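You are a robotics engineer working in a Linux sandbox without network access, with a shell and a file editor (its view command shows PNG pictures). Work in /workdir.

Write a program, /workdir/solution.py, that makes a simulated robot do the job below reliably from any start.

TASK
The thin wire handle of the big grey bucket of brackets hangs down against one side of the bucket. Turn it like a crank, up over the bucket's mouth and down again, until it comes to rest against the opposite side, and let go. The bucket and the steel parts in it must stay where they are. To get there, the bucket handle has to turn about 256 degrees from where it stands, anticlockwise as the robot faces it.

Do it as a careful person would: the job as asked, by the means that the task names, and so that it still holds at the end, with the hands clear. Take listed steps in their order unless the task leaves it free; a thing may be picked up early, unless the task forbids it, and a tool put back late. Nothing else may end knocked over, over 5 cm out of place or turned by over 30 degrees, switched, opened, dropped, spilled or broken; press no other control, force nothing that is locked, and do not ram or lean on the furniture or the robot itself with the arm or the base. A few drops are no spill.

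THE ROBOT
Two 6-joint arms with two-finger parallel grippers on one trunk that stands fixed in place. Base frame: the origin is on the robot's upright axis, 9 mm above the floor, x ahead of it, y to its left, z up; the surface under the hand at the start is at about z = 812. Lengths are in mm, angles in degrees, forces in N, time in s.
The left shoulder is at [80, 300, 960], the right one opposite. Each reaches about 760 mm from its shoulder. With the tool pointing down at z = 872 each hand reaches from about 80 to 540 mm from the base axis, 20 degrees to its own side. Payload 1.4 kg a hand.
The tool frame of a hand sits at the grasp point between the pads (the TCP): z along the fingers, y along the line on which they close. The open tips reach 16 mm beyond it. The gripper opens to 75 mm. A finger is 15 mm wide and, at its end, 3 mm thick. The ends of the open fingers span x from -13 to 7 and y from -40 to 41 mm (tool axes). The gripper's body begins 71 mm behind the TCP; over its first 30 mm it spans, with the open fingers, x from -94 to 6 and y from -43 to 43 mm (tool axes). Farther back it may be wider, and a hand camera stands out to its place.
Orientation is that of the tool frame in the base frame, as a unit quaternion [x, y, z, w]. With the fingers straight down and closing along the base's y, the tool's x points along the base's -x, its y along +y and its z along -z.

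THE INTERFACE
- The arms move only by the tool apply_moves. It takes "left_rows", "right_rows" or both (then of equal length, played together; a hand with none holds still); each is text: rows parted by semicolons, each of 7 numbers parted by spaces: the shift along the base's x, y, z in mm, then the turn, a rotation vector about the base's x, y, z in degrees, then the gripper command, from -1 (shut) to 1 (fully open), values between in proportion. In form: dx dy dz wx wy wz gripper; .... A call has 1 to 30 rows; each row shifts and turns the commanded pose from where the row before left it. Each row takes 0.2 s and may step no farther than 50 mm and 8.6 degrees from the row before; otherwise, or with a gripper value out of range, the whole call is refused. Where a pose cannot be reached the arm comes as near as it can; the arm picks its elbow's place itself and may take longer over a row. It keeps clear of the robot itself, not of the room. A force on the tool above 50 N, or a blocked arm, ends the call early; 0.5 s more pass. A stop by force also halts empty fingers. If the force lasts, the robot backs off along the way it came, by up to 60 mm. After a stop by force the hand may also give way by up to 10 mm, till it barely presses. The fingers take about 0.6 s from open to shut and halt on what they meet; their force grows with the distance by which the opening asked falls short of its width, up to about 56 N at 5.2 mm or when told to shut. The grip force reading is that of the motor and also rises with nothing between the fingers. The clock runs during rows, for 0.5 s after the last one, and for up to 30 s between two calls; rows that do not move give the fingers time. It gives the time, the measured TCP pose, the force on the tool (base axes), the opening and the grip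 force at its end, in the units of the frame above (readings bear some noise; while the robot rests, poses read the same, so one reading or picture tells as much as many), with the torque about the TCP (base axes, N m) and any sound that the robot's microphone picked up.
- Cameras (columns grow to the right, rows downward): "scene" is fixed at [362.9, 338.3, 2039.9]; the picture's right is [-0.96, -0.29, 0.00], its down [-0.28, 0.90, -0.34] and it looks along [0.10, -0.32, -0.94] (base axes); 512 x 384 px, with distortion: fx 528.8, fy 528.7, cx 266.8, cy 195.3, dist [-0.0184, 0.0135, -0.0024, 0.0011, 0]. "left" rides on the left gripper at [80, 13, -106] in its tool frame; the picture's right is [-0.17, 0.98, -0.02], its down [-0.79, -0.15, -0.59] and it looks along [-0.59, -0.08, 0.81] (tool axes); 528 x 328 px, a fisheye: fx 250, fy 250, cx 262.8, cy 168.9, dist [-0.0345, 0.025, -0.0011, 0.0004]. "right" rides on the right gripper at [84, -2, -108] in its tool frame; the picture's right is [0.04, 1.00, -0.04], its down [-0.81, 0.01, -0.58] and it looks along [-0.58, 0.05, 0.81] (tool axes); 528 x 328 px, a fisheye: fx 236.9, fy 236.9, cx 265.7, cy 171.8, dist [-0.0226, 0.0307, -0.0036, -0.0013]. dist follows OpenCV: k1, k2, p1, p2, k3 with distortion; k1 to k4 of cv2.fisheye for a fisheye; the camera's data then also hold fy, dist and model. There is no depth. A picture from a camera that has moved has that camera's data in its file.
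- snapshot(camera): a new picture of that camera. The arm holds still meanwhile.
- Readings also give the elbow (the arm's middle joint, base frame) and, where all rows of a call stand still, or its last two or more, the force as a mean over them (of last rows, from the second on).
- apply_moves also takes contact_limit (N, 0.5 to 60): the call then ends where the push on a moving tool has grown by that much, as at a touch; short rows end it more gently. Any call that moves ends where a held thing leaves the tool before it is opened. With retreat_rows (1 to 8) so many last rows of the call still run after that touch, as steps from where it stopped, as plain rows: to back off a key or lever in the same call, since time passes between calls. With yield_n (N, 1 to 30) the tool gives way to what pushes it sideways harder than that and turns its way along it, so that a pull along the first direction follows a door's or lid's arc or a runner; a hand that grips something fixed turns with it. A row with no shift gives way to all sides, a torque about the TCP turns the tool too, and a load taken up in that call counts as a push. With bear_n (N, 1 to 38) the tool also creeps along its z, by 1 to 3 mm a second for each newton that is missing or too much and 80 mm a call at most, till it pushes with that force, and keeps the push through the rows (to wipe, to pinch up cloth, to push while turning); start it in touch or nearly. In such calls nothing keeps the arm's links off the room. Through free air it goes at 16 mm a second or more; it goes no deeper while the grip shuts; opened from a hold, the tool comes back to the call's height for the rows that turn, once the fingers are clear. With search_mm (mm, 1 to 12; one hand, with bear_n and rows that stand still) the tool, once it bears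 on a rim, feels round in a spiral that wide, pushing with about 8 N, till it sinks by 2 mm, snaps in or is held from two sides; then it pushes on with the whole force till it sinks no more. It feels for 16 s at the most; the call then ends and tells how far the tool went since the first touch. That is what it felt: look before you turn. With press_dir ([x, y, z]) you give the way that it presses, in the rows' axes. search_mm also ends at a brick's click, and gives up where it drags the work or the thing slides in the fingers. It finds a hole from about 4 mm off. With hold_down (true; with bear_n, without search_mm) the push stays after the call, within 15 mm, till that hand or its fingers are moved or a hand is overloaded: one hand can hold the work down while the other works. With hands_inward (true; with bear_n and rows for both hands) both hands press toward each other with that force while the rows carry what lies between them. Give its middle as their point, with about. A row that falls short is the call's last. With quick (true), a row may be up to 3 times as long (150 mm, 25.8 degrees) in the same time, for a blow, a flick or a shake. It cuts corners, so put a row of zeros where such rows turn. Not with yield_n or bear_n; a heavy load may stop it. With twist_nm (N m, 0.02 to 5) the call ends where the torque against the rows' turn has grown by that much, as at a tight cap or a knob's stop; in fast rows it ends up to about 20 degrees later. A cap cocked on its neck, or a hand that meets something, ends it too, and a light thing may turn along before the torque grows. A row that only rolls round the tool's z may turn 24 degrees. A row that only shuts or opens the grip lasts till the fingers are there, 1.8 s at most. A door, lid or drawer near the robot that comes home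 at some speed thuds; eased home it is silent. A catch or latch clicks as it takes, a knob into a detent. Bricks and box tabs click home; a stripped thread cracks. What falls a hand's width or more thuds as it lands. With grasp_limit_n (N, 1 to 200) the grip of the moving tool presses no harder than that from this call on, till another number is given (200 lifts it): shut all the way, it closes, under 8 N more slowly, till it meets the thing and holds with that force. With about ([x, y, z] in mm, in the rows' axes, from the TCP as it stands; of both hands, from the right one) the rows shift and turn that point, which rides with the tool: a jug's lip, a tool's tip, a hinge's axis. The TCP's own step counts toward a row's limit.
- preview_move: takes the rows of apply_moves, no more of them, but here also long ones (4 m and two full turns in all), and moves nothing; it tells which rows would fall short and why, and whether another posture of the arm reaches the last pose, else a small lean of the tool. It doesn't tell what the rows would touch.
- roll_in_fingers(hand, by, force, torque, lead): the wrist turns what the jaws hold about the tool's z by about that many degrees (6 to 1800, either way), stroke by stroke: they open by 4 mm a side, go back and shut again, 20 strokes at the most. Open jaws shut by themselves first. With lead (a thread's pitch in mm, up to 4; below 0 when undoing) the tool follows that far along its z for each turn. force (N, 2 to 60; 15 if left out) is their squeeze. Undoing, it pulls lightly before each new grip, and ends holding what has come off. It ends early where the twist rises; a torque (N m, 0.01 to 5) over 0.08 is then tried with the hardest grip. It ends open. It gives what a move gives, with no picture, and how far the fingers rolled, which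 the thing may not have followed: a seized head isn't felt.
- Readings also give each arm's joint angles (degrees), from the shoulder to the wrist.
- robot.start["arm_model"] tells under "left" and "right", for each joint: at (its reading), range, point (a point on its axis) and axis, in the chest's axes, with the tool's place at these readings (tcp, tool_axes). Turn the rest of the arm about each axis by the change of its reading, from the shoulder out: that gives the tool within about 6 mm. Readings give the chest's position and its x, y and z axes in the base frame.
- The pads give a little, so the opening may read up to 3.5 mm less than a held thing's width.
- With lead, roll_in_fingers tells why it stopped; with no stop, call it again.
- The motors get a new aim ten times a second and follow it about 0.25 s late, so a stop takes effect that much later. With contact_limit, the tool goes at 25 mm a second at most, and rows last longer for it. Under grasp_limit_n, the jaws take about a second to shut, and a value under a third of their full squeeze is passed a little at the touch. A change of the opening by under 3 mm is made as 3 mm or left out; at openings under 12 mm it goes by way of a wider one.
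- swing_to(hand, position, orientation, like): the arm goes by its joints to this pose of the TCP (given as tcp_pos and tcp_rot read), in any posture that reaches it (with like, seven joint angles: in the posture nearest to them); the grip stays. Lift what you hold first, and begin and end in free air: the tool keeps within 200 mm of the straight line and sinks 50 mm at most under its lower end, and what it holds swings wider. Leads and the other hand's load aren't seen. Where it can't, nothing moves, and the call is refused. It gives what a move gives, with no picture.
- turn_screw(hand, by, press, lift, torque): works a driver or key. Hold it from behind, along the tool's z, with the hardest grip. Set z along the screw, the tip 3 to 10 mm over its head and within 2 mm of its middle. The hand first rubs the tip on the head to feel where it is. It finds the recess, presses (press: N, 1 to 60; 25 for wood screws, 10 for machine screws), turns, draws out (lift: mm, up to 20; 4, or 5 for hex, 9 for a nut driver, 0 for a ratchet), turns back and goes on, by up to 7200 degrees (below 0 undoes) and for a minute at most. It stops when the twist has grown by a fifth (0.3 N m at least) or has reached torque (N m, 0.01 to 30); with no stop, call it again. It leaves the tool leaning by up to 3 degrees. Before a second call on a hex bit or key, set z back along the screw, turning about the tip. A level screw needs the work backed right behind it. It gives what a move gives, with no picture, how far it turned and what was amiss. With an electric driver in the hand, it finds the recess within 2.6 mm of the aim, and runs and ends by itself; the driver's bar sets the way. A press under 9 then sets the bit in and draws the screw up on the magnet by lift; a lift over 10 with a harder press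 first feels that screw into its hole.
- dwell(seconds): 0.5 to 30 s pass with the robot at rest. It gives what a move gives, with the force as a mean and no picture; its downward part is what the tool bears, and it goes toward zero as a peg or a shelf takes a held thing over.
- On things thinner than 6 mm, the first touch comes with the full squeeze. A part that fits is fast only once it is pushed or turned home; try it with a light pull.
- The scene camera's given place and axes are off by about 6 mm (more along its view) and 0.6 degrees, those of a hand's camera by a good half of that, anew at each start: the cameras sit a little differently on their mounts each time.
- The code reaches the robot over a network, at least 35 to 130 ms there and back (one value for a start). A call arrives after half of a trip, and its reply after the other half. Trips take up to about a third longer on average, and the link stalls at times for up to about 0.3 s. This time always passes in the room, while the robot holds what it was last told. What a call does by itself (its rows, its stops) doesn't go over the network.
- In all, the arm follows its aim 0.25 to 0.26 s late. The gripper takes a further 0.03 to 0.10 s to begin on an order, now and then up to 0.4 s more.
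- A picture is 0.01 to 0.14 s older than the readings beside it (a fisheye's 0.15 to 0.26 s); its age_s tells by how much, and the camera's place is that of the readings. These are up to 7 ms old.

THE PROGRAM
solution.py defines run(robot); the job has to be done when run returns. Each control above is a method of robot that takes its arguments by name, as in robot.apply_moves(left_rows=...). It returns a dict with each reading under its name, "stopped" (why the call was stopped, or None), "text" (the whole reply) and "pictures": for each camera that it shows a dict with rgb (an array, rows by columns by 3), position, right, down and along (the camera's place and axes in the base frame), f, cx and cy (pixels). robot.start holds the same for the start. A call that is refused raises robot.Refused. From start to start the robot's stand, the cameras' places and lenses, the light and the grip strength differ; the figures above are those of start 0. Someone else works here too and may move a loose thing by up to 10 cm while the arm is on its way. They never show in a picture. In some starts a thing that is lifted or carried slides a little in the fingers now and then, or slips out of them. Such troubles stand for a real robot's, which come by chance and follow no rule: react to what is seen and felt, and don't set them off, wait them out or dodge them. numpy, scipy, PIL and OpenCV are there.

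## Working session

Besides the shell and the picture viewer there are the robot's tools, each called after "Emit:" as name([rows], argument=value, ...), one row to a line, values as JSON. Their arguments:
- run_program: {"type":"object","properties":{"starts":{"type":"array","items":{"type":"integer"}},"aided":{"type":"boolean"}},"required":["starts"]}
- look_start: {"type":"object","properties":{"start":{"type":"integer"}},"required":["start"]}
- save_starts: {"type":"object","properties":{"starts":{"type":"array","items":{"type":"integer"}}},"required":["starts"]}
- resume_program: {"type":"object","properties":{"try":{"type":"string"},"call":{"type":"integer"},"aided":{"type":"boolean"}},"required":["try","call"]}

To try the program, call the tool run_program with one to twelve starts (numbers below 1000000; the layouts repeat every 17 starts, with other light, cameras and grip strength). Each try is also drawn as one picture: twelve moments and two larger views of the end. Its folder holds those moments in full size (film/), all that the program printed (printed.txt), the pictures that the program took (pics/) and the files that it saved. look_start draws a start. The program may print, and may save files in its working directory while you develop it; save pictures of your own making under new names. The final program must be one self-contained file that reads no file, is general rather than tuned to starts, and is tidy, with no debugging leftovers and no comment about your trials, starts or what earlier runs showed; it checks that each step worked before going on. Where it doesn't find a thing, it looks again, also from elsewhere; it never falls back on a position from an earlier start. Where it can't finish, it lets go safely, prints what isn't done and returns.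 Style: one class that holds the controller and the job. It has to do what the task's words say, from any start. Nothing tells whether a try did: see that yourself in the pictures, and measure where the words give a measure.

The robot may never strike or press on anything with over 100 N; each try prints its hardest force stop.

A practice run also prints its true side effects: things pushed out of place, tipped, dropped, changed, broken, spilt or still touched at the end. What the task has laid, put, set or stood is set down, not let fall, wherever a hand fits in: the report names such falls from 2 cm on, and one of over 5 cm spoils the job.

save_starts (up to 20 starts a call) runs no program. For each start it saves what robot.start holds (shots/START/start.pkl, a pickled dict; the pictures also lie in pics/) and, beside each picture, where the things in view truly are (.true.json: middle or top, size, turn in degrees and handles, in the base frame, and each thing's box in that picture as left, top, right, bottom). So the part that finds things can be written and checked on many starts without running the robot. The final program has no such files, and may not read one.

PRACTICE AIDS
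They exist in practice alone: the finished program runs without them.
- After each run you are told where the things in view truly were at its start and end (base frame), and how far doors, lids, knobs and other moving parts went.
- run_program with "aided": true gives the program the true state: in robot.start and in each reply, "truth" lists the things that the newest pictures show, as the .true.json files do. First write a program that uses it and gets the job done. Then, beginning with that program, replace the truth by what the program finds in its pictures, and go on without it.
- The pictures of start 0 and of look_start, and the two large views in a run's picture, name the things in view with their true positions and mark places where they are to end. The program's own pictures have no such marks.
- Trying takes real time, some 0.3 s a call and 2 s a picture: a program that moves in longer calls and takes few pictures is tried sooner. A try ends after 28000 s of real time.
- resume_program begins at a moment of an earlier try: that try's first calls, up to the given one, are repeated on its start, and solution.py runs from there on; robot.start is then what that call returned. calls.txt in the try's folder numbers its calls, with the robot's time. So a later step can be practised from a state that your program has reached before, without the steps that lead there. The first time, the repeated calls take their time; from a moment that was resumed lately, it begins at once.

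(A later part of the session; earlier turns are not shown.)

```bash
cd /workdir && cat -n main.py
```

```text
     1	"""Turn the bucket's wire handle over the mouth until it rests against the other side.
     2	
     3	The scene camera finds the rim. An edge model of the bucket is then fitted to the pictures
     4	of the right hand's camera, which gives the bucket's place and size, the hinge axis, the
     5	handle's angle and the errors of the arm's readings. The right hand pinches the wire on
     6	the half nearer to the robot and leads it round the hinge like a crank.
     7	
     8	Lengths are in mm and angles in degrees. The handle's angle is 0 when it points level to
     9	the robot's right and 90 when it stands upright.
    10	"""
    11	from types import SimpleNamespace
    12	
    13	import cv2
    14	import numpy as np
    15	from scipy.ndimage import map_coordinates
    16	from scipy.optimize import least_squares
    17	from scipy.spatial.transform import Rotation
    18	
    19	UP = np.array([0.0, 0.0, 1.0])
    20	
    21	# The bucket's shape in rim diameters. Rings are (radius, height above the hinge axis).
    22	RIM_RING, RIM_TUBE = (0.4832, 0.0785), 0.0153
    23	RIB_RINGS, RIB_TUBE = ((0.4675, -0.0297), (0.4547, -0.1233)), 0.0077
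    24	WALL_TOP, WALL_FOOT = (0.4705, 0.0785), (0.3733, -0.8263)
    25	HANDLE_HALF_SPAN, HANDLE_REACH, WIRE_TUBE = 0.5264, 0.572, 0.0048
    26	HANGS_RIGHT, UPRIGHT, HANGS_LEFT = -38.0, 90.0, 218.0
    27	BODY, WIRE = 0, 1
    28	
    29	# What is estimated: the middle of the hinge, the rim's diameter, the bearing of the near
    30	# lug, the handle's angle, and the errors in the readings of the hand's place and joints.
    31	CENTRE, SIZE, BEARING, ANGLE, HAND_ERROR, JOINT_ERROR = slice(0, 3), 3, 4, 5, slice(6, 9), slice(9, 15)
    32	GUESS = np.array([600, 0, 1020, 320, 205, HANGS_RIGHT, 0, 0, 0, 0, 0, 0, 0, 0, 0], float)
    33	DOUBT = np.array([40, 40, 70, 28, 12, 0.5, 3, 3, 3, 0.6, 0.6, 0.7, 3.5, 2, 2.5])
    34	SCENE_CAMERA_DOUBT = np.array([4, 4, 10, 0.5, 0.5, 0.5])
    35	HAND_CAMERA_DOUBT = np.array([2, 2, 6, 0.3, 0.3, 0.3])
    36	
    37	# The gripper in tool axes; a finger's y counts outward from its pad.
    38	FINGER_OUTLINE = np.array([[-42.1, 2.0, -25.6], [-17.1, 0.3, 1.2], [-4.2, 0.2, 15.2], [7.5, 0.4, 15.2],
    39	                           [6.1, 3.0, 13.7], [6.4, 7.4, -12.3], [6.7, 13.3, -26.9], [6.8, 22.5, -49.1]])
    40	FINGER_ROOT = np.array([[7, 23, -72], [-70, 2, -72], [-70, 23, -72]])
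    41	PALM = np.array([[x, y, z] for x in (-94, 7) for y in (-50, 50) for z in (-68, -100)])
    42	TOOL_CORNERS = np.vstack([PALM, [[0, -25, 16], [0, 25, 16], [100, -8, -100]]])
    43	MIRROR = np.array([1, -1, 1])
    44	
    45	# The arm: which of the seven joint readings are real joints, and postures to plan from.
    46	JOINTS = [0, 1, 3, 4, 5, 6]
    47	JOINT_MARGIN = np.array([60, 18, 10, 4, 12, 2])
    48	LOOKING_POSTURE = np.array([10.0, -15, 110, 40, 55, -25])
    49	PARKED_POSTURE = np.array([-38.0, 15, 78, 78, 90, -30])
    50	TRUNK_EDGE = np.array([180.0, -65.0])  # front and top of the arms' plate, from the chest
    51	TRUNK_CLEARANCE = 58.0
    52	
    53	# The grip: where along the wire (from the near lug), and how far ahead of the TCP it lies.
    54	GRIP_ALONG, GRIP_DEPTH = 48.0, 7.0
    55	NEAR, HOVER = 28.0, 72.0
    56	OPEN, AJAR, SHUT = 1.0, -0.1, -1.0
    57	ATTEMPTS = 6
    58	
    59	
    60	# ---------------------------------------------------------------- geometry
    61	
    62	def unit(v):
    63	    return v / np.linalg.norm(v, axis=-1, keepdims=True)
    64	
    65	
    66	def turn(rotation_vector):
    67	    return cv2.Rodrigues(np.radians(np.asarray(rotation_vector, float)))[0]
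    68	
    69	
    70	def level(bearing):
    71	    """Horizontal unit vectors."""
    72	    a = np.radians(bearing)
    73	    return np.stack([np.cos(a), np.sin(a), np.zeros_like(a)], -1)
    74	
    75	
    76	def nudged(eye, axes, error):
    77	    """A camera's place and axes, shifted and turned in its own axes."""
    78	    return eye + axes @ error[:3], axes @ turn(error[3:])
    79	
    80	
    81	def wall_radius(height):
    82	    (r0, h0), (r1, h1) = WALL_FOOT, WALL_TOP
    83	    return r0 + (r1 - r0) * (height - h0) / (h1 - h0)
    84	
    85	
    86	def wire_curve(bearing, angle, along):
    87	    """Points of the wire (in diameters, from the hinge's middle) and its directions there."""
    88	    axis = HANDLE_HALF_SPAN * level(bearing)
    89	    spoke = HANDLE_REACH * (np.cos(np.radians(angle)) * level(bearing + 90) + np.sin(np.radians(angle)) * UP)
    90	    c, s = np.cos(np.radians(along))[..., None], np.sin(np.radians(along))[..., None]
    91	    return c * axis + s * spoke, unit(c * spoke - s * axis)
    92	
    93	
    94	def bucket_outline(state, eye, axes):
    95	    """The bucket's edges in a camera's axes. Signed edges are brighter on their right."""
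    96	    eye = (eye - state[CENTRE]) / state[SIZE]
    97	    facing = np.degrees(np.arctan2(eye[1], eye[0]))
    98	    half = np.degrees(np.arccos(np.clip(wall_radius(eye[2]) / np.hypot(eye[0], eye[1]), -1, 0.999)))
    99	    front = facing + half * np.linspace(-0.95, 0.95, 30)
   100	    pieces = []
   101	
   102	    def ring(bearings, radius, height):
   103	        return radius * level(bearings) + height * UP, level(bearings + 90)
   104	
   105	    def add(points, tangents, part=BODY, bright=False):
   106	        pieces.append((points, tangents, np.full(len(points), part), np.full(len(points), bright)))
   107	
   108	    def add_tube(points, tangents, radius, part=BODY):
   109	        for way in (tangents, -tangents):
   110	            add(points + radius * unit(np.cross(way, points - eye)), way, part, bright=True)
   111	
   112	    add_tube(*wire_curve(state[BEARING], state[ANGLE], np.arange(2.0, 77, 2)), WIRE_TUBE, WIRE)
   113	    add_tube(*ring(facing + np.arange(0.0, 360, 4), *RIM_RING), RIM_TUBE)
   114	    for rib in RIB_RINGS:
   115	        add_tube(*ring(front, *rib), RIB_TUBE)
   116	    add(*ring(front, *WALL_FOOT))
   117	    heights = np.linspace(-0.78, -0.2, 30)[:, None]
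   118	    for bearing in (facing - half, facing + half):
   119	        side = wall_radius(heights) * level(bearing) + heights * UP
   120	        add(side, unit(np.gradient(side, axis=0)))
   121	    points, tangents, part, bright = (np.concatenate(column) for column in zip(*pieces))
   122	
   123	    def meets_bucket(rays):
   124	        steps = np.array([0.02, 0.04, 0.07, 0.1, 0.15, 0.2, 0.3, 0.5, 0.8])[:, None]
   125	        x, y, z = np.moveaxis(points[:, None] + steps * rays[:, None], -1, 0)
   126	        return ((np.hypot(x, y) < wall_radius(z) - 0.002) & (z > WALL_FOOT[1]) & (z < WALL_TOP[1])).any(1)
   127	
   128	    rays = unit(points - eye)
   129	    return SimpleNamespace(points=state[SIZE] * (points - eye) @ axes, tangents=tangents @ axes, part=part,
   130	                           signed=bright & meets_bucket(rays), visible=~meets_bucket(-rays))
   131	
   132	
   133	def finger_outline(opening, eye, axes):
   134	    """The dark fingers' edges in the axes of the hand's camera."""
   135	    counts = [10, 6, 2, 1, 8, 8, 8]
   136	    sides = np.diff(FINGER_OUTLINE, axis=0)
   137	    points = np.vstack([corner + np.outer((np.arange(n) + 0.5) / n, side)
   138	                        for corner, side, n in zip(FINGER_OUTLINE, sides, counts)]) + [0, opening / 2, 0]
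   139	    tangents = np.repeat(unit(sides), counts, 0)
   140	    points, tangents = np.vstack([points, points * MIRROR]), np.vstack([-tangents, tangents * MIRROR])
   141	    every = np.ones(len(points), bool)
   142	    return SimpleNamespace(points=(points - eye) @ axes, tangents=tangents @ axes,
   143	                           part=np.full(len(points), BODY), signed=every, visible=every)
   144	
   145	
   146	# ---------------------------------------------------------------- pictures
   147	
   148	def prepare(data):
   149	    """A picture with its camera, its gradients and a mask of the usable pixels."""
   150	    grey = cv2.GaussianBlur(np.log(np.mean(data["rgb"], axis=2, dtype=np.float32) + 15), (0, 0), 0.8)
   151	    pic = SimpleNamespace(
   152	        grey=grey, gx=cv2.Sobel(grey, cv2.CV_32F, 1, 0) / 8, gy=cv2.Sobel(grey, cv2.CV_32F, 0, 1) / 8,
   153	        eye=np.array(data["position"], float), axes=np.column_stack([data["right"], data["down"], data["along"]]),
   154	        focal=np.array([data["f"], data.get("fy", data["f"])]), centre=np.array([data["cx"], data["cy"]]),
   155	        dist=np.array(data.get("dist", np.zeros(5)), float), fisheye=data.get("model") == "fisheye",
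   156	        usable=np.zeros(grey.shape, np.uint8))
   157	    pic.usable[3:-3, 3:-3] = 1
   158	    if pic.fisheye:
   159	        v, u = np.indices(grey.shape)
   160	        pic.usable[np.hypot(u - data["cx"], v - data["cy"]) > 0.475 * grey.shape[1]] = 0
   161	    return pic
   162	
   163	
   164	def project(pic, points):
   165	    """The pixels of points that are given in the camera's axes."""
   166	    x, y, z = np.moveaxis(points, -1, 0)
   167	    if pic.fisheye:
   168	        r = np.hypot(x, y) + 1e-9
   169	        a = np.arctan2(r, z)
   170	        gain = a * np.polyval([*pic.dist[3::-1], 1], a * a) / r
   171	        u, v = x * gain, y * gain
   172	    else:
   173	        k1, k2, p1, p2, k3 = pic.dist
   174	        x, y = x / z, y / z
   175	        r2 = x * x + y * y
   176	        gain = np.polyval([k3, k2, k1, 1], r2)
   177	        u = x * gain + 2 * p1 * x * y + p2 * (r2 + 2 * x * x)
   178	        v = y * gain + 2 * p2 * x * y + p1 * (r2 + 2 * y * y)
   179	    return np.stack([u, v], -1) * pic.focal + pic.centre
   180	
   181	
   182	def cells(pic, pixels):
   183	    """Row and column indices, clamped to the picture's unusable border."""
   184	    last = np.array(pic.grey.shape[::-1]) - 1
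   185	    u, v = np.moveaxis(np.clip(pixels + 0.5, 0, last).astype(np.int32), -1, 0)
   186	    return v, u
   187	
   188	
   189	def hide(pic, corners):
   190	    """Mark the pixels behind a convex body as unusable."""
   191	    hull = cv2.convexHull(project(pic, corners).astype(np.int32))
   192	    cv2.fillConvexPoly(pic.usable, hull, 0)
   193	    cv2.polylines(pic.usable, [hull], True, 0, 10)
   194	
   195	
   196	def find_mouth(pic):
   197	    """The largest clear level circle that is dark inside, as it falls on a plane of guessed
   198	    height: its middle and radius there, or None."""
   199	    step, height = 4.0, GUESS[2]
   200	    xs, ys = np.arange(100, 1100, step), np.arange(-560, 560, step)
   201	    grid = np.stack([*np.meshgrid(xs, ys), np.full((len(ys), len(xs)), height)], -1)
   202	    pixels = project(pic, (grid - pic.eye) @ pic.axes).astype(np.float32)
   203	    plan = cv2.remap(pic.grey, pixels, None, cv2.INTER_LINEAR, borderMode=cv2.BORDER_REPLICATE)
   204	    gx, gy = cv2.Sobel(plan, cv2.CV_32F, 1, 0) / 8, cv2.Sobel(plan, cv2.CV_32F, 0, 1) / 8
   205	    gain = pic.usable[cells(pic, pixels)] / (np.hypot(gx, gy) + 0.04)
   206	    best, mouth = 0.5, None
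   207	    for radius in np.arange(105.0, 225, 3):
   208	        n = int(radius / step) + 3
   209	        dy, dx = np.mgrid[-n:n + 1, -n:n + 1].astype(np.float32)
   210	        r = np.hypot(dx, dy) + 1e-6
   211	        band = np.exp(-(r - radius / step) ** 2)
   212	        band /= band.sum() * r
   213	        score = sum(cv2.filter2D(g * gain, -1, band * d, borderType=cv2.BORDER_CONSTANT)
   214	                    for g, d in ((gx, dx), (gy, dy)))
   215	        if score.max() > best:
   216	            best, mouth = score.max(), (grid.reshape(-1, 3)[score.argmax()], radius)
   217	    return mouth
   218	
   219	
   220	def edge_distances(pic, bins):
   221	    """Per gradient direction, the distance to the nearest edge: first signed, then unsigned."""
   222	    edges = cv2.Canny(*((g * 4000).astype(np.int16) for g in (pic.gx, pic.gy)), 60, 130, L2gradient=True)
   223	    _, labels, stats, _ = cv2.connectedComponentsWithStats(edges)
   224	    edges = (edges > 0) & (stats[labels, cv2.CC_STAT_AREA] >= 12) & (pic.usable > 0)
   225	    direction = np.arctan2(pic.gy, pic.gx)
   226	    maps = []
   227	    for k in range(bins):
   228	        alike = edges & (np.cos(direction - 2 * np.pi * k / bins) > 0.92)
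   229	        maps.append(np.minimum(cv2.distanceTransform((~alike).astype(np.uint8), cv2.DIST_L2, 3), 100))
   230	    return np.concatenate([maps, np.minimum(maps, np.roll(maps, bins // 2, 0))])
   231	
   232	
   233	def linearise(pic, model, state, root):
   234	    """The model's visible edges in the picture, and how they move along each column of root."""
   235	    outline = model(state)
   236	    pixels = project(pic, outline.points)
   237	    keep = outline.visible & (pic.usable[cells(pic, pixels)] > 0)
   238	    pixels = pixels[keep]
   239	    along = unit(project(pic, (outline.points + outline.tangents)[keep]) - pixels)
   240	    slopes = [(project(pic, model(state + 0.01 * column).points[keep]) - pixels) / 0.01 for column in root.T]
   241	    return SimpleNamespace(pixels=pixels, normals=along[:, ::-1] * [-1, 1], slopes=np.stack(slopes, -1),
   242	                           signed=outline.signed[keep], part=outline.part[keep])
   243	
   244	
   245	def search(pic, model, mean, root, bins=16, size=250):
   246	    """Coarse match of the model to the edges by differential evolution, in standard deviations."""
   247	    rng = np.random.default_rng(0)
   248	    distances = edge_distances(pic, bins)
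   249	    crowd = rng.normal(size=(4000, len(mean))) * rng.uniform(0.2, 1.3, (4000, 1))
   250	    best = np.zeros(len(mean))
   251	    for reach in (16, 9, 5, 3):
   252	        edges = linearise(pic, model, mean + root @ best, root)
   253	        if len(edges.pixels) < 20:
   254	            break
   255	        layer = np.round(np.arctan2(edges.normals[:, 1], edges.normals[:, 0]) * bins / (2 * np.pi))
   256	        layer = layer.astype(int) % bins + bins * ~edges.signed
   257	
   258	        def cost(trials):
   259	            v, u = cells(pic, edges.pixels + np.tensordot(trials - best, edges.slopes, (1, 2)))
   260	            miss = np.where(pic.usable[v, u], np.minimum(distances[layer, v, u] / reach, 1), 0.7)
   261	            return miss.mean(1) + 0.004 * (trials ** 2).sum(1)
   262	
   263	        costs = cost(crowd)
   264	        for _ in range(14):
   265	            order = np.argsort(costs)[:size]
   266	            crowd, costs = crowd[order], costs[order]
   267	            leader = crowd[rng.integers(size // 5, size=size)]
   268	            a, b = crowd[rng.integers(size, size=(2, size))]
   269	            pull, spread = rng.uniform(0.05, 0.75, (2, size, 1))
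   270	            trials = crowd + pull * (leader - crowd) + spread * (a - b)
   271	            trial_costs = cost(trials)
   272	            better = trial_costs < costs
   273	            crowd[better], costs[better] = trials[better], trial_costs[better]
   274	        best = crowd[costs.argmin()].copy()
< truncated lines 276-446 >
...------------------------------------------------------- moving
   446	
   447	    def move(self, poses, pace=40.0, hand="right"):
   448	        """Command the poses in turn, by at most pace mm a row."""
   449	        rows = []
   450	        place, axes = self.aim[hand]
   451	        for next_place, next_axes in poses:
   452	            shift, twist = next_place - place, Rotation.from_matrix(next_axes @ axes.T).as_rotvec(degrees=True)
   453	            n = int(max(np.linalg.norm(shift) / pace, np.linalg.norm(twist) / 8)) + 1
   454	            rows += [" ".join(f"{value:.3f}" for value in (*shift / n, *twist / n, self.grip[hand]))] * n
   455	            place, axes = next_place, next_axes
   456	        for first in range(0, len(rows), 30):
   457	            try:
   458	                self.reading = self.robot.apply_moves(**{f"{hand}_rows": "; ".join(rows[first:first + 30])})
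   459	                trouble = self.reading["stopped"] or ("out of reach" in self.reading["text"] and "out of reach")
   460	            except self.robot.Refused as refusal:
   461	                trouble = f"refused: {refusal}"
   462	            if trouble:
   463	                self.aim[hand] = self.read_pose(hand)
   464	                raise RuntimeError(f"the {hand} arm stopped short ({trouble})")
   465	        self.aim[hand] = place, axes
   466	
   467	    def set_grip(self, grip):
   468	        self.grip["right"] = grip
   469	        self.move([self.aim["right"]] * 4)
   470	
   471	    def travel(self, goal, hand="right"):
   472	        """Go to a posture through free air, round the bucket once that has been found."""
   473	        start = self.read_posture(hand)
   474	        postures = np.linspace(start, goal, int(np.abs(goal - start).max() / 7) + 2)[1:]
   475	        if hand == "right" and self.mouth is not None:
   476	            detour = np.zeros(6)
   477	            for i, straight in enumerate(postures.copy()):
   478	                postures[i] = self.plan(lambda posture, *_: posture - straight, straight + detour, off_bucket=True)
   479	                detour = postures[i] - straight
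   480	        self.move([self.forward(posture, hand)[:2] for posture in postures], hand=hand)
   481	
   482	    def creep_to(self, angle, depth):
   483	        """Bring the jaws slowly to the wire, making up for the lag of the soft joints."""
   484	        target, axes = self.crank_path([(angle, depth)])[0]
   485	        lead = np.zeros(3)
   486	        for _ in range(5):
   487	            self.move([(target + lead, axes)], pace=6.0)
   488	            miss = target - self.read_pose()[0]
   489	            if np.all(np.abs(miss @ axes) < [3.0, 2.5, 1.0]):
   490	                break
   491	            lead = np.clip(lead + 0.8 * miss, -12, 12)
   492	
   493	    def raise_hands(self):
   494	        """Lift both hands off the bench, away from the middle, and park the left one."""
   495	        for hand, outward in (("left", 1), ("right", -1)):
   496	            _, axes = self.aim[hand]
   497	            self.move([(self.arms[hand].tcp + [-50, 30 * outward, 120], axes)], hand=hand)
   498	        self.travel(PARKED_POSTURE, "left")
   499	
   500	    # ------------------------------------------------------------ seeing
   501	
   502	    def calibrate_camera(self):
   503	        """Correct the place of the hand's camera by the fingers' outline against the bench."""
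   504	        data, best = self.robot.start["pictures"]["right"], -1.0
   505	        for tries_left in (2, 1, 0):
   506	            pic, (place, axes) = prepare(data), self.read_pose()
   507	            given = (pic.eye - place) @ axes, axes.T @ pic.axes
   508	            fit = align(pic, lambda error: finger_outline(self.reading["right_gripper_width"], *nudged(*given, error)),
   509	                        np.zeros(6), np.diag(HAND_CAMERA_DOUBT ** 2), noise=1.0)
   510	            if fit.body > best:
   511	                best, self.mount = fit.body, nudged(*given, fit.state) if fit.body > 0.5 else given
   512	            if best > 0.75 or not tries_left:
   513	                return
   514	            self.move([(self.aim["right"][0] + [0, -40, 30], self.aim["right"][1])] * 2)
   515	            data = self.robot.snapshot(camera="right")["pictures"]["right"]
   516	
   517	    def picture(self, camera):
   518	        pic = prepare(self.robot.snapshot(camera=camera)["pictures"][camera])
   519	        if camera == "right":
   520	            finger = np.vstack([FINGER_OUTLINE, FINGER_ROOT]) + [0, self.reading["right_gripper_width"] / 2, 0]
   521	            for corners in (finger, finger * MIRROR, PALM):
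   522	                hide(pic, (corners - self.mount[0]) @ self.mount[1])
   523	        return pic
   524	
   525	    def find_bucket(self):
   526	        """Begin the bucket's estimate anew from the scene camera. Tells whether it was seen."""
   527	        pic = self.picture("scene")
   528	        mouth = find_mouth(pic)
   529	        if mouth is None:
   530	            return False
   531	        middle, radius = mouth
   532	        ray = (middle - pic.eye) * (RIM_RING[0] - RIM_TUBE) / radius - RIM_RING[1] * UP
   533	        size = np.average([GUESS[SIZE], (GUESS[2] - pic.eye[2]) / ray[2]],
   534	                          weights=[DOUBT[SIZE] ** -2, (ray[2] / DOUBT[2]) ** 2])
   535	        n = len(GUESS)
   536	        mean = np.r_[pic.eye + size * ray, size, self.state[BEARING], HANGS_RIGHT, GUESS[6:], np.zeros(6)]
   537	        fit = align(pic, lambda state: bucket_outline(state, *nudged(pic.eye, pic.axes, state[n:])),
   538	                    mean, self.scene_prior(ray), noise=1.0)
   539	        if fit.body < 0.45:
   540	            return False
   541	        self.mouth, self.state, self.cov = middle, fit.state[:n], fit.cov[:n, :n]
   542	        self.forget(BEARING, mean[BEARING], DOUBT[BEARING])
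   543	        return True
   544	
   545	    @staticmethod
   546	    def scene_prior(ray):
   547	        """One picture of the mouth leaves the bucket free to slide along a ray as it grows."""
   548	        cov = np.diag(np.r_[15, 15, 20, 1, DOUBT[4:], SCENE_CAMERA_DOUBT] ** 2)
   549	        cov[:4, :4] += DOUBT[SIZE] ** 2 * np.outer([*ray, 1], [*ray, 1])
   550	        return cov
   551	
   552	    def forget(self, index, value, doubt):
   553	        """Replace one entry of the estimate by a guess that is independent of the others."""
   554	        self.state[index] = value
   555	        self.cov[index, :] = self.cov[:, index] = 0
   556	        self.cov[index, index] = doubt ** 2
   557	
   558	    def look(self, guesses, drift):
   559	        """Refine the estimate by the hand's camera, trying each (angle, doubt) for the handle.
   560	        drift tells by how many mm the arm's errors may have changed since the last look.
   561	        Tells whether both the bucket and the wire were seen."""
   562	        pic = self.picture("right")
   563	        self.cov[6:, 6:] += np.diag((drift * np.array([1, 1, 1, 0.03, 0.03, 0.03, 0.3, 0.3, 0.3])) ** 2)
   564	
   565	        def model(state):
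   566	            place, axes = self.true_pose(state)
   567	            return bucket_outline(state, place + axes @ self.mount[0], axes @ self.mount[1])
   568	
   569	        for angle, doubt in guesses:
   570	            self.forget(ANGLE, angle, doubt)
   571	            fit = align(pic, model, self.state, self.cov, noise=3.0)
   572	            if fit.body > 0.5 and fit.wire > 0.5:
   573	                self.state, self.cov = fit.state, fit.cov
   574	                return True
   575	        return False
   576	
   577	    def bucket_shift(self):
   578	        """About how far the scene camera shows the bucket from where it was found; None if hidden."""
   579	        mouth = find_mouth(self.picture("scene"))
   580	        return None if mouth is None else np.linalg.norm(mouth[0] - self.mouth)
   581	
   582	    # ------------------------------------------------------------ the job
   583	
   584	    def survey(self):
   585	        """Find the bucket, its hinge axis and the handle's angle, from several places if need be."""
   586	        if not self.find_bucket():
   587	            self.travel(PARKED_POSTURE)
   588	            if not self.find_bucket():
   589	                raise RuntimeError("the scene camera doesn't show the bucket")
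   590	        self.grip["right"] = OPEN
   591	        hanging = [(HANGS_RIGHT, 0.5), (HANGS_LEFT, 0.5)]
   592	        raised = [(angle, 15.0) for angle in (UPRIGHT, UPRIGHT - 45, UPRIGHT + 45, UPRIGHT - 90, UPRIGHT + 90)]
   593	        for aside, distance, guesses in ((22, 1.3, hanging), (10, 1.2, hanging + raised), (36, 1.35, hanging + raised)):
   594	            self.travel(self.viewing_posture(aside, distance))
   595	            if self.look(guesses, drift=2.0):
   596	                return
   597	        raise RuntimeError("the hand's camera doesn't show the handle")
   598	
   599	    def holds_wire(self):
   600	        return 1.5 < self.reading["right_gripper_width"] < 10
   601	
   602	    def grasp(self):
   603	        """Close in on the wire, looking at each stop, and pinch it."""
   604	        hanging = self.state[ANGLE] < HANGS_RIGHT + 3
   605	
   606	        def look_at_wire(drift):
   607	            if not self.look([(HANGS_RIGHT, 0.5) if hanging else (self.state[ANGLE], 3.0)], drift):
   608	                raise RuntimeError("the wire isn't where it was seen before")
   609	
   610	        self.grip["right"] = AJAR
   611	        self.travel(self.crank_posture(self.state[ANGLE], HOVER))
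   612	        self.at_bucket = True
   613	        if (self.bucket_shift() or 0) > 10:
   614	            raise RuntimeError("the bucket has moved")
   615	        look_at_wire(drift=2.0)
   616	        self.creep_to(self.state[ANGLE], NEAR)
   617	        look_at_wire(drift=1.0)
   618	        for _ in range(3):
   619	            self.creep_to(self.state[ANGLE] + 0.5, GRIP_DEPTH)
   620	            look_at_wire(drift=0.7)
   621	            aside, depth = self.wire_in_jaws(self.state[ANGLE])
   622	            if abs(aside) < 6 and abs(depth - GRIP_DEPTH) < 2.5:
   623	                break
   624	        else:
   625	            raise RuntimeError("the jaws don't get round the wire")
   626	        self.set_grip(SHUT)
   627	        if not self.holds_wire():
   628	            raise RuntimeError("the jaws didn't shut on the wire")
   629	
   630	    def lead_wire(self, start, end, pace):
   631	        """Lead the held wire along its arc. Where it pulls the hand off the arc, shift the arc."""
   632	        angles = np.linspace(start, end, int(abs(end - start) / 4) + 2)[1:]
   633	        self.move(self.crank_path([(angle, GRIP_DEPTH) for angle in angles]), pace)
   634	        if not self.holds_wire():
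   635	            raise RuntimeError("the wire slipped out of the jaws")
   636	        pull = self.read_pose()[0] - self.crank_path([(self.hand_angle(), GRIP_DEPTH)])[0][0]
   637	        self.state[HAND_ERROR] -= pull * max(0.0, 1 - 4 / (np.linalg.norm(pull) + 1e-9))
   638	
   639	    def crank(self):
   640	        """Turn the handle over the mouth, and ease it down until it lies against the far side."""
   641	        start, end = self.state[ANGLE], HANGS_LEFT - 12
   642	        stops = np.linspace(start, end, int(abs(end - start) / 32) + 2)
   643	        for here, there in zip(stops, stops[1:]):
   644	            self.lead_wire(here, there, pace=12.0)
   645	        self.look([(self.hand_angle(), 2.0)], drift=3.0)
   646	        self.lead_wire(end, HANGS_LEFT, pace=5.0)
   647	        for angle in HANGS_LEFT + np.arange(0, 6, 1.5):
   648	            if self.hand_angle() > HANGS_LEFT - 0.3:
   649	                break
   650	            self.lead_wire(angle, angle + 1.5, pace=3.0)
   651	        if self.hand_angle() < HANGS_LEFT - 6:
   652	            raise RuntimeError("the handle stops short of the far side")
   653	
   654	    def release(self):
   655	        """Take the push off the wire, open, and draw the fingers off it."""
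   656	        self.move([self.read_pose()])
   657	        self.set_grip(AJAR)
   658	        self.move(self.crank_path([(self.hand_angle(), NEAR + 6)]), pace=6.0)
   659	
   660	    def withdraw(self):
   661	        """Back out of the handle's sweep and come round to the robot's side of the bucket."""
   662	        if not self.at_bucket:
   663	            return
   664	        if self.grip["right"] == SHUT:
   665	            self.release()
   666	        angle = float(np.clip(self.hand_angle(), HANGS_RIGHT, HANGS_LEFT))
   667	        if angle > UPRIGHT + 20:
   668	            angles = np.arange(angle - 8, UPRIGHT, -8)
   669	            stations = zip(angles, np.minimum(NEAR + 12 + 0.7 * (angle - angles), HOVER + 15))
   670	        else:
   671	            stations = [(angle, HOVER)]
   672	        self.move(self.crank_path(stations), pace=30.0)
   673	        self.at_bucket = False
   674	        self.travel(self.viewing_posture())
   675	
   676	    def rests_on_far_side(self):
   677	        return self.state[ANGLE] > HANGS_LEFT - 3
   678	
   679	    def attempt(self):
   680	        """One go at the job. Tells whether the free handle was seen resting on the far side."""
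   681	        self.withdraw()
   682	        self.survey()
   683	        if self.rests_on_far_side():
   684	            return True
   685	        self.grasp()
   686	        self.crank()
   687	        self.release()
   688	        return self.look([(HANGS_LEFT, 3.0)], drift=2.0) and self.rests_on_far_side()
   689	
   690	    def clear_away(self):
   691	        self.withdraw()
   692	        self.travel(PARKED_POSTURE)
   693	        return True
   694	
   695	    @staticmethod
   696	    def tried(step):
   697	        """The step's result, or False if it didn't work out."""
   698	        try:
   699	            return step()
   700	        except RuntimeError as trouble:
   701	            print(f"Setback: {trouble}.")
   702	            return False
   703	
   704	    def run(self):
   705	        self.tried(self.calibrate_camera)
   706	        self.tried(self.raise_hands)
   707	        done = any(self.tried(self.attempt) for _ in range(ATTEMPTS))
   708	        clear = any(self.tried(self.clear_away) for _ in range(3))
   709	        if done:
   710	            print(f"The handle rests against the far side, {self.state[ANGLE] - HANGS_RIGHT:.0f} degrees round.")
   711	        else:
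   712	            print("Not done: the handle wasn't seen resting against the far side.")
   713	        if not clear:
   714	            print("Not done: the right hand couldn't be moved clear.")
   715	        if self.mouth is not None and (self.bucket_shift() or 0) > 20:
   716	            print("The bucket is no longer where it was found.")
   717	
   718	
   719	def run(robot):
   720	    HandleTurner(robot).run()
```

```bash
cd /workdir && cat t12.py && cat data.py && cat kin.py && cat mont.py && ls && ls runs | head -80
```

```text
# replay perception on the aided logs
import main as m, numpy as np, pickle, time
from data import *
np.set_printoptions(precision=1,suppress=True,linewidth=170)
fits=[]; al=m.align
def align(*a,**k):
    f=al(*a,**k); fits.append(f); return f
m.align=align
class R:
    Refused=KeyError
    def snapshot(s,camera): return s.next
for s,L in logs():
    r=R(); r.start=L[0]; h=m.HandleTurner(r); h.calibrate_camera(); T=truth(s); t=T['bucket handle']
    x=np.r_[t['pivot'],T['bucket']['size'][0],np.degrees(np.arctan2(t['axis'][1],t['axis'][0]))%360]
    E={(e[0],e[1]):e for e in L[1:]}
    r.next=E['survey','scene'][2]; ok=h.find_bucket(); print(s,'fingers %.2f'%fits[-2].body,'scene',ok,'%.2f'%fits[-1].body,h.state[:5]-x,np.sqrt(np.diag(h.cov))[:5])
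    for tag,g,d in(('survey',[(218,.5),(-38,.5)],2),('pre',[(-38,.5)],2),('near',[(-38,.5)],1),('at',[(-38,.5)],.7),(218,[(218,2)],3),('back',[(218,3)],2),('end',[(-38,.5),(218,.5)],2)):
        e=E[tag,'right']; r.next=e[2]; h.reading=e[3]; n=len(fits); ok=h.look(g,d)
        if tag!='near': print('    ',tag,ok,['%.2f %.2f'%(f.body,f.wire) for f in fits[n:]],h.state[:5]-x,'%.1f'%h.state[5],h.state[6:9],h.wire_in_jaws(h.state[5]) if tag in('at',218) else '')
import pickle,glob,json,numpy as np
def truth(s):
    return {t['name']:t for t in json.load(open(f'shots/{s%17}/pics/000_scene.true.json'))['things']}
def logs(pat='runs/005_*'):
    for d in sorted(glob.glob(pat+'/log.pkl')):
        yield int(d.split('start')[1].split('/')[0]),pickle.load(open(d,'rb'))
import numpy as np, json, pickle
from scipy.spatial.transform import Rotation as Rot
from scipy.optimize import least_squares
def unit(v): 
    v=np.asarray(v,float); return v/np.linalg.norm(v)
def rod(ax,deg):
    a=np.radians(deg); x,y,z=ax
    K=np.array([[0,-z,y],[z,0,-x],[-y,x,0]])
    return np.eye(3)+np.sin(a)*K+(1-np.cos(a))*K@K
class Arm:
    def __init__(s,st,hand):
        m=st['arm_model'][hand]; idx=[0,1,3,4,5,6]
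        A=np.array(st['chest axes']).T; o=np.array(st['chest position'])
        s.at=np.array(m['at'])[idx]; s.rng=np.array(m['range'])[idx]
        s.pt=np.array(m['point'])[idx]@A.T+o; s.ax=np.array([unit(a) for a in np.array(m['axis'])[idx]@A.T])
        s.tcp=A@np.array(m['tcp'])+o; s.R=A@np.array(m['tool_axes']).T
    def fk(s,q,pts=False):
        R=np.eye(3); t=np.zeros(3); P=[]
        for i in range(6):
            P.append(R@s.pt[i]+t)
            r=rod(s.ax[i],q[i]-s.at[i])
            t=t+R@(s.pt[i]-r@s.pt[i]); R=R@r
        if pts: return R@s.tcp+t,R@s.R,np.array(P)
        return R@s.tcp+t,R@s.R
    def ik(s,p,R,q0):
        def f(q):
            pp,RR=s.fk(q); return np.r_[pp-p,Rot.from_matrix(RR@R.T).as_rotvec()*200]
        r=least_squares(f,np.clip(q0,s.rng[:,0]+1,s.rng[:,1]-1),bounds=(s.rng[:,0],s.rng[:,1]))
        return r.x,np.linalg.norm(r.fun)
def load(s):
    st=pickle.load(open(f'shots/{s}/start.pkl','rb'))
    T={t['name']:t for t in json.load(open(f'shots/{s}/pics/000_scene.true.json'))['things']}
    return st,T
import sys,cv2,numpy as np,glob,os
def mont(files,out,cols=3,size=None):
    ims=[]
    for f in files:
        im=cv2.imread(f) if isinstance(f,str) else f
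        if size: im=cv2.resize(im,size)
        if isinstance(f,str): cv2.putText(im,os.path.basename(f)[:-4],(3,14),0,0.5,(0,255,255),1)
        ims.append(im)
    H=max(i.shape[0] for i in ims); W=max(i.shape[1] for i in ims)
    M=np.zeros((H*((len(ims)+cols-1)//cols),W*cols,3),np.uint8)
    for k,i in enumerate(ims): M[k//cols*H:k//cols*H+i.shape[0],k%cols*W:k%cols*W+i.shape[1]]=i
    cv2.imwrite(out,M)
if __name__=='__main__': mont(sys.argv[3:],sys.argv[1],int(sys.argv[2]))
S.pkl
base.py
cam.py
data.py
ds.py
fits.pkl
kin.py
m.png
m0.png
m1.png
main.py
mont.py
pics
plan.py
runs
shots
solution.py
start0
t1.py
t10.py
t11.py
t12.py
t2.py
t3.py
t4.py
t5.py
t6.py
t7.py
t8.py
t9.py
vis.py
002_start0
003_start0
003_start1
004_start0
004_start1
005_start102
005_start104
005_start105
005_start106
005_start108
005_start109
005_start110
005_start113
005_start117
005_start118
```

```bash
cd /workdir && sed -n 274,447p main.py
```

```text
        best = crowd[costs.argmin()].copy()
    return best


def nearest_edges(pic, edges, reach):
    """How far along its normal each model edge lies from one in the picture, and how sure that is."""
    steps = np.arange(-reach - 1, reach + 1.01, 0.25)
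    u, v = np.moveaxis(edges.pixels[:, None] + steps[:, None] * edges.normals[:, None], -1, 0)
    gx, gy = (map_coordinates(g, [v, u], prefilter=False, mode="nearest") for g in (pic.gx, pic.gy))
    rise = gx * edges.normals[:, :1] + gy * edges.normals[:, 1:]
    rise = np.where(edges.signed[:, None], rise, np.abs(rise))
    peak = (rise >= np.roll(rise, 1, 1)) & (rise > np.roll(rise, -1, 1)) & (np.abs(steps) <= reach)
    peak &= (rise > 0.008) & (rise > 0.88 * np.hypot(gx, gy))
    merit = peak * rise * np.exp(-(steps / reach) ** 2)
    return steps[merit.argmax(1)], merit.max(1) / (merit.max(1) + 0.015)


def align(pic, model, mean, cov, noise):
    """Update a Gaussian belief by fitting model(state) to the picture's edges.
    Also tells what share of the body's and of the wire's edges was found."""
    identity = np.eye(len(mean))
    root = np.linalg.cholesky(cov + 1e-8 * identity)
    z = search(pic, model, mean, root)
    for reach in (5, 4, 3, 3):
        edges = linearise(pic, model, mean + root @ z, root)
        offset, trust = nearest_edges(pic, edges, reach)
        rows = np.einsum("ni,nik->nk", edges.normals, edges.slopes)
        step = np.zeros(len(mean))
        for _ in range(4):
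            weight = trust / (1 + (3 * (offset - rows @ step) / reach) ** 2) / noise ** 2
            information = identity + rows.T @ (rows * weight[:, None])
            step = np.linalg.solve(information, rows.T @ (weight * offset) - z)
        z = z + step
    found = (trust > 0.4) & (np.abs(offset - rows @ step) < 1.6)
    body, wire = (found[edges.part == part].sum() / max((edges.part == part).sum(), least)
                  for part, least in ((BODY, 60), (WIRE, 20)))
    return SimpleNamespace(state=mean + root @ z, cov=root @ np.linalg.inv(information) @ root.T,
                           body=body, wire=wire)


# ---------------------------------------------------------------- the controller and the job

class HandleTurner:
    """A step that doesn't work out raises RuntimeError; the job then lets go and looks afresh."""

    def __init__(self, robot):
        self.robot = robot
        self.reading = robot.start
        self.chest = np.array(robot.start["chest position"], float)
        self.arms = {hand: self.read_arm(hand) for hand in ("left", "right")}
        self.aim = {hand: self.read_pose(hand) for hand in self.arms}
        self.grip = {hand: OPEN for hand in self.arms}
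        self.state, self.cov = GUESS.copy(), np.diag(DOUBT ** 2)
        self.mount = None  # the hand camera's place and axes in the tool frame
        self.mouth = None  # where the scene camera last showed the bucket
        self.at_bucket = False

    # ------------------------------------------------------------ kinematics

    def read_arm(self, hand):
        model = {key: np.array(value, float) for key, value in self.robot.start["arm_model"][hand].items()}
        axes = np.array(self.robot.start["chest axes"], float)
        low, high = model["range"][JOINTS].T
        return SimpleNamespace(home=model["at"][JOINTS], low=low + JOINT_MARGIN, high=high - JOINT_MARGIN,
                               points=self.chest + model["point"][JOINTS] @ axes,
                               axes=unit(model["axis"][JOINTS] @ axes),
                               tcp=self.chest + model["tcp"] @ axes, tool=(model["tool_axes"] @ axes).T)

    def read_pose(self, hand="right"):
        return (np.array(self.reading[f"{hand}_tcp_pos"], float),
                Rotation.from_quat(self.reading[f"{hand}_tcp_rot"]).as_matrix())

    def read_posture(self, hand="right"):
        return np.array(self.reading[f"{hand}_joint angles"], float)[JOINTS]

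    def forward(self, posture, hand="right"):
        """The TCP, the tool's axes and the joints' places, as the arm would read them."""
        arm = self.arms[hand]
        rotation, shift, joints = np.eye(3), np.zeros(3), []
        for point, axis, change in zip(arm.points, arm.axes, posture - arm.home):
            joints.append(rotation @ point + shift)
            rotation = rotation @ turn(axis * change)
            shift = joints[-1] - rotation @ point
        return rotation @ arm.tcp + shift, rotation @ arm.tool, np.array(joints)

    def true_forward(self, posture, state):
        """Where the right hand truly is in a posture; HAND_ERROR is its error in the first one."""
        arm = self.arms["right"]
        place, axes, _ = self.forward(posture + state[JOINT_ERROR])
        return place + state[HAND_ERROR] + arm.tcp - self.forward(arm.home + state[JOINT_ERROR])[0], axes

    def true_pose(self, state):
        """The right hand's reading, corrected by its estimated errors."""
        posture = self.read_posture()
        place, axes = self.read_pose()
        model_place, model_axes, _ = self.forward(posture)
        true_place, true_axes = self.true_forward(posture, state)
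        return place + true_place - model_place, true_axes @ model_axes.T @ axes

    def hand_angle(self):
        """The angle of the handle that would pass through the TCP."""
        spoke = self.true_pose(self.state)[0] - self.state[CENTRE]
        return UPRIGHT - np.degrees(np.arctan2(spoke @ level(self.state[BEARING] + 90), spoke[2]))

    def wire_in_jaws(self, angle):
        """Where the wire crosses the fingers' middle plane: tool y and z."""
        place, axes = self.true_pose(self.state)
        curve = wire_curve(self.state[BEARING], angle, GRIP_ALONG + np.arange(-25, 25, 0.25))[0]
        points = (self.state[CENTRE] + self.state[SIZE] * curve - place) @ axes
        return points[np.abs(points[:, 0]).argmin(), 1:]

    # ------------------------------------------------------------ planning

    def plan(self, wish, seed, off_bucket=False):
        """The right arm's posture that best zeroes wish(posture, place, axes), within its joints'
        range and clear of the trunk, the bench and, if asked, the bucket and the handle's sweep."""
        arm, centre, size = self.arms["right"], self.state[CENTRE], self.state[SIZE]

        def faults(posture):
            place, axes = self.true_forward(posture, self.state)
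            joints = self.forward(posture)[2]
            points = np.vstack([np.linspace(joints[2], joints[3], 8), joints[4:], place + TOOL_CORNERS @ axes.T])
            beyond = (points - self.chest)[:, [0, 2]] - TRUNK_EDGE
            to_trunk = np.linalg.norm(np.maximum(beyond, 0), axis=1) + np.minimum(beyond.max(1), 0)
            x, y, z = (points - centre).T
            room = [to_trunk - TRUNK_CLEARANCE, z - WALL_FOOT[1] * size - 65]
            if off_bucket:
                room.append(np.sqrt(x * x + y * y + np.maximum(z, 0) ** 2) - HANDLE_HALF_SPAN * size - 30)
            return np.concatenate([wish(posture, place, axes), np.minimum(np.concatenate(room), 0)])

        return least_squares(faults, np.clip(seed, arm.low + 0.5, arm.high - 0.5), bounds=(arm.low, arm.high),
                             xtol=1e-4, ftol=1e-5, max_nfev=60).x

    def crank_posture(self, angle, depth, seed=None):
        """The jaws across the wire of a handle at this angle, with the wire depth ahead of the TCP."""
        bearing = self.state[BEARING]
        point, tangent = wire_curve(bearing, angle, np.array(GRIP_ALONG))
        point = self.state[CENTRE] + self.state[SIZE] * point
        sideways, upward = np.cos(np.radians(angle)), (1 + np.sin(np.radians(angle))) / 2
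        pointing = -unit(level(bearing) + 0.6 * sideways * level(bearing + 90) + 0.35 * upward ** 2 * UP)
        closing = unit(np.cross(tangent, pointing))
        target = point - depth * pointing

        def wish(_, place, axes):
            return np.r_[3 * (place - target), 100 * axes[:, 1] @ tangent,
                         60 * (axes[:, 2] - pointing), 10 * (axes[:, 1] - closing)]

        if seed is None:
            seed = np.array([30 - 30 * sideways, 30, 100, 90 * upward - 80, 90 - 55 * sideways, UPRIGHT - angle])
        return self.plan(wish, seed)

    def crank_path(self, stations):
        """Poses through (angle, depth) stations, each planned on from the one before."""
        posture, poses = self.read_posture(), []
        for angle, depth in stations:
            posture = self.crank_posture(angle, depth, posture)
            poses.append(self.forward(posture)[:2])
        return poses

    def viewing_posture(self, aside=22.0, distance=1.3):
        """The hand's camera faces the near lug from its right, with the bucket clear of the fingers."""
        centre, size, bearing = self.state[CENTRE], self.state[SIZE], self.state[BEARING]
        eye = centre + size * (distance * level(bearing + aside) + 0.05 * UP)
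        spot = centre + size * (0.4 * level(bearing) + 0.1 * UP)

        def wish(_, place, axes):
            camera = place + axes @ self.mount[0]
            return np.r_[camera - eye, 600 * (axes @ self.mount[1][:, 2] - unit(spot - camera)), 100 * axes[2, 1]]

        return self.plan(wish, LOOKING_POSTURE, off_bucket=True)

    # ------------------------------------------------------------ moving

    def move(self, poses, pace=40.0, hand="right"):
```

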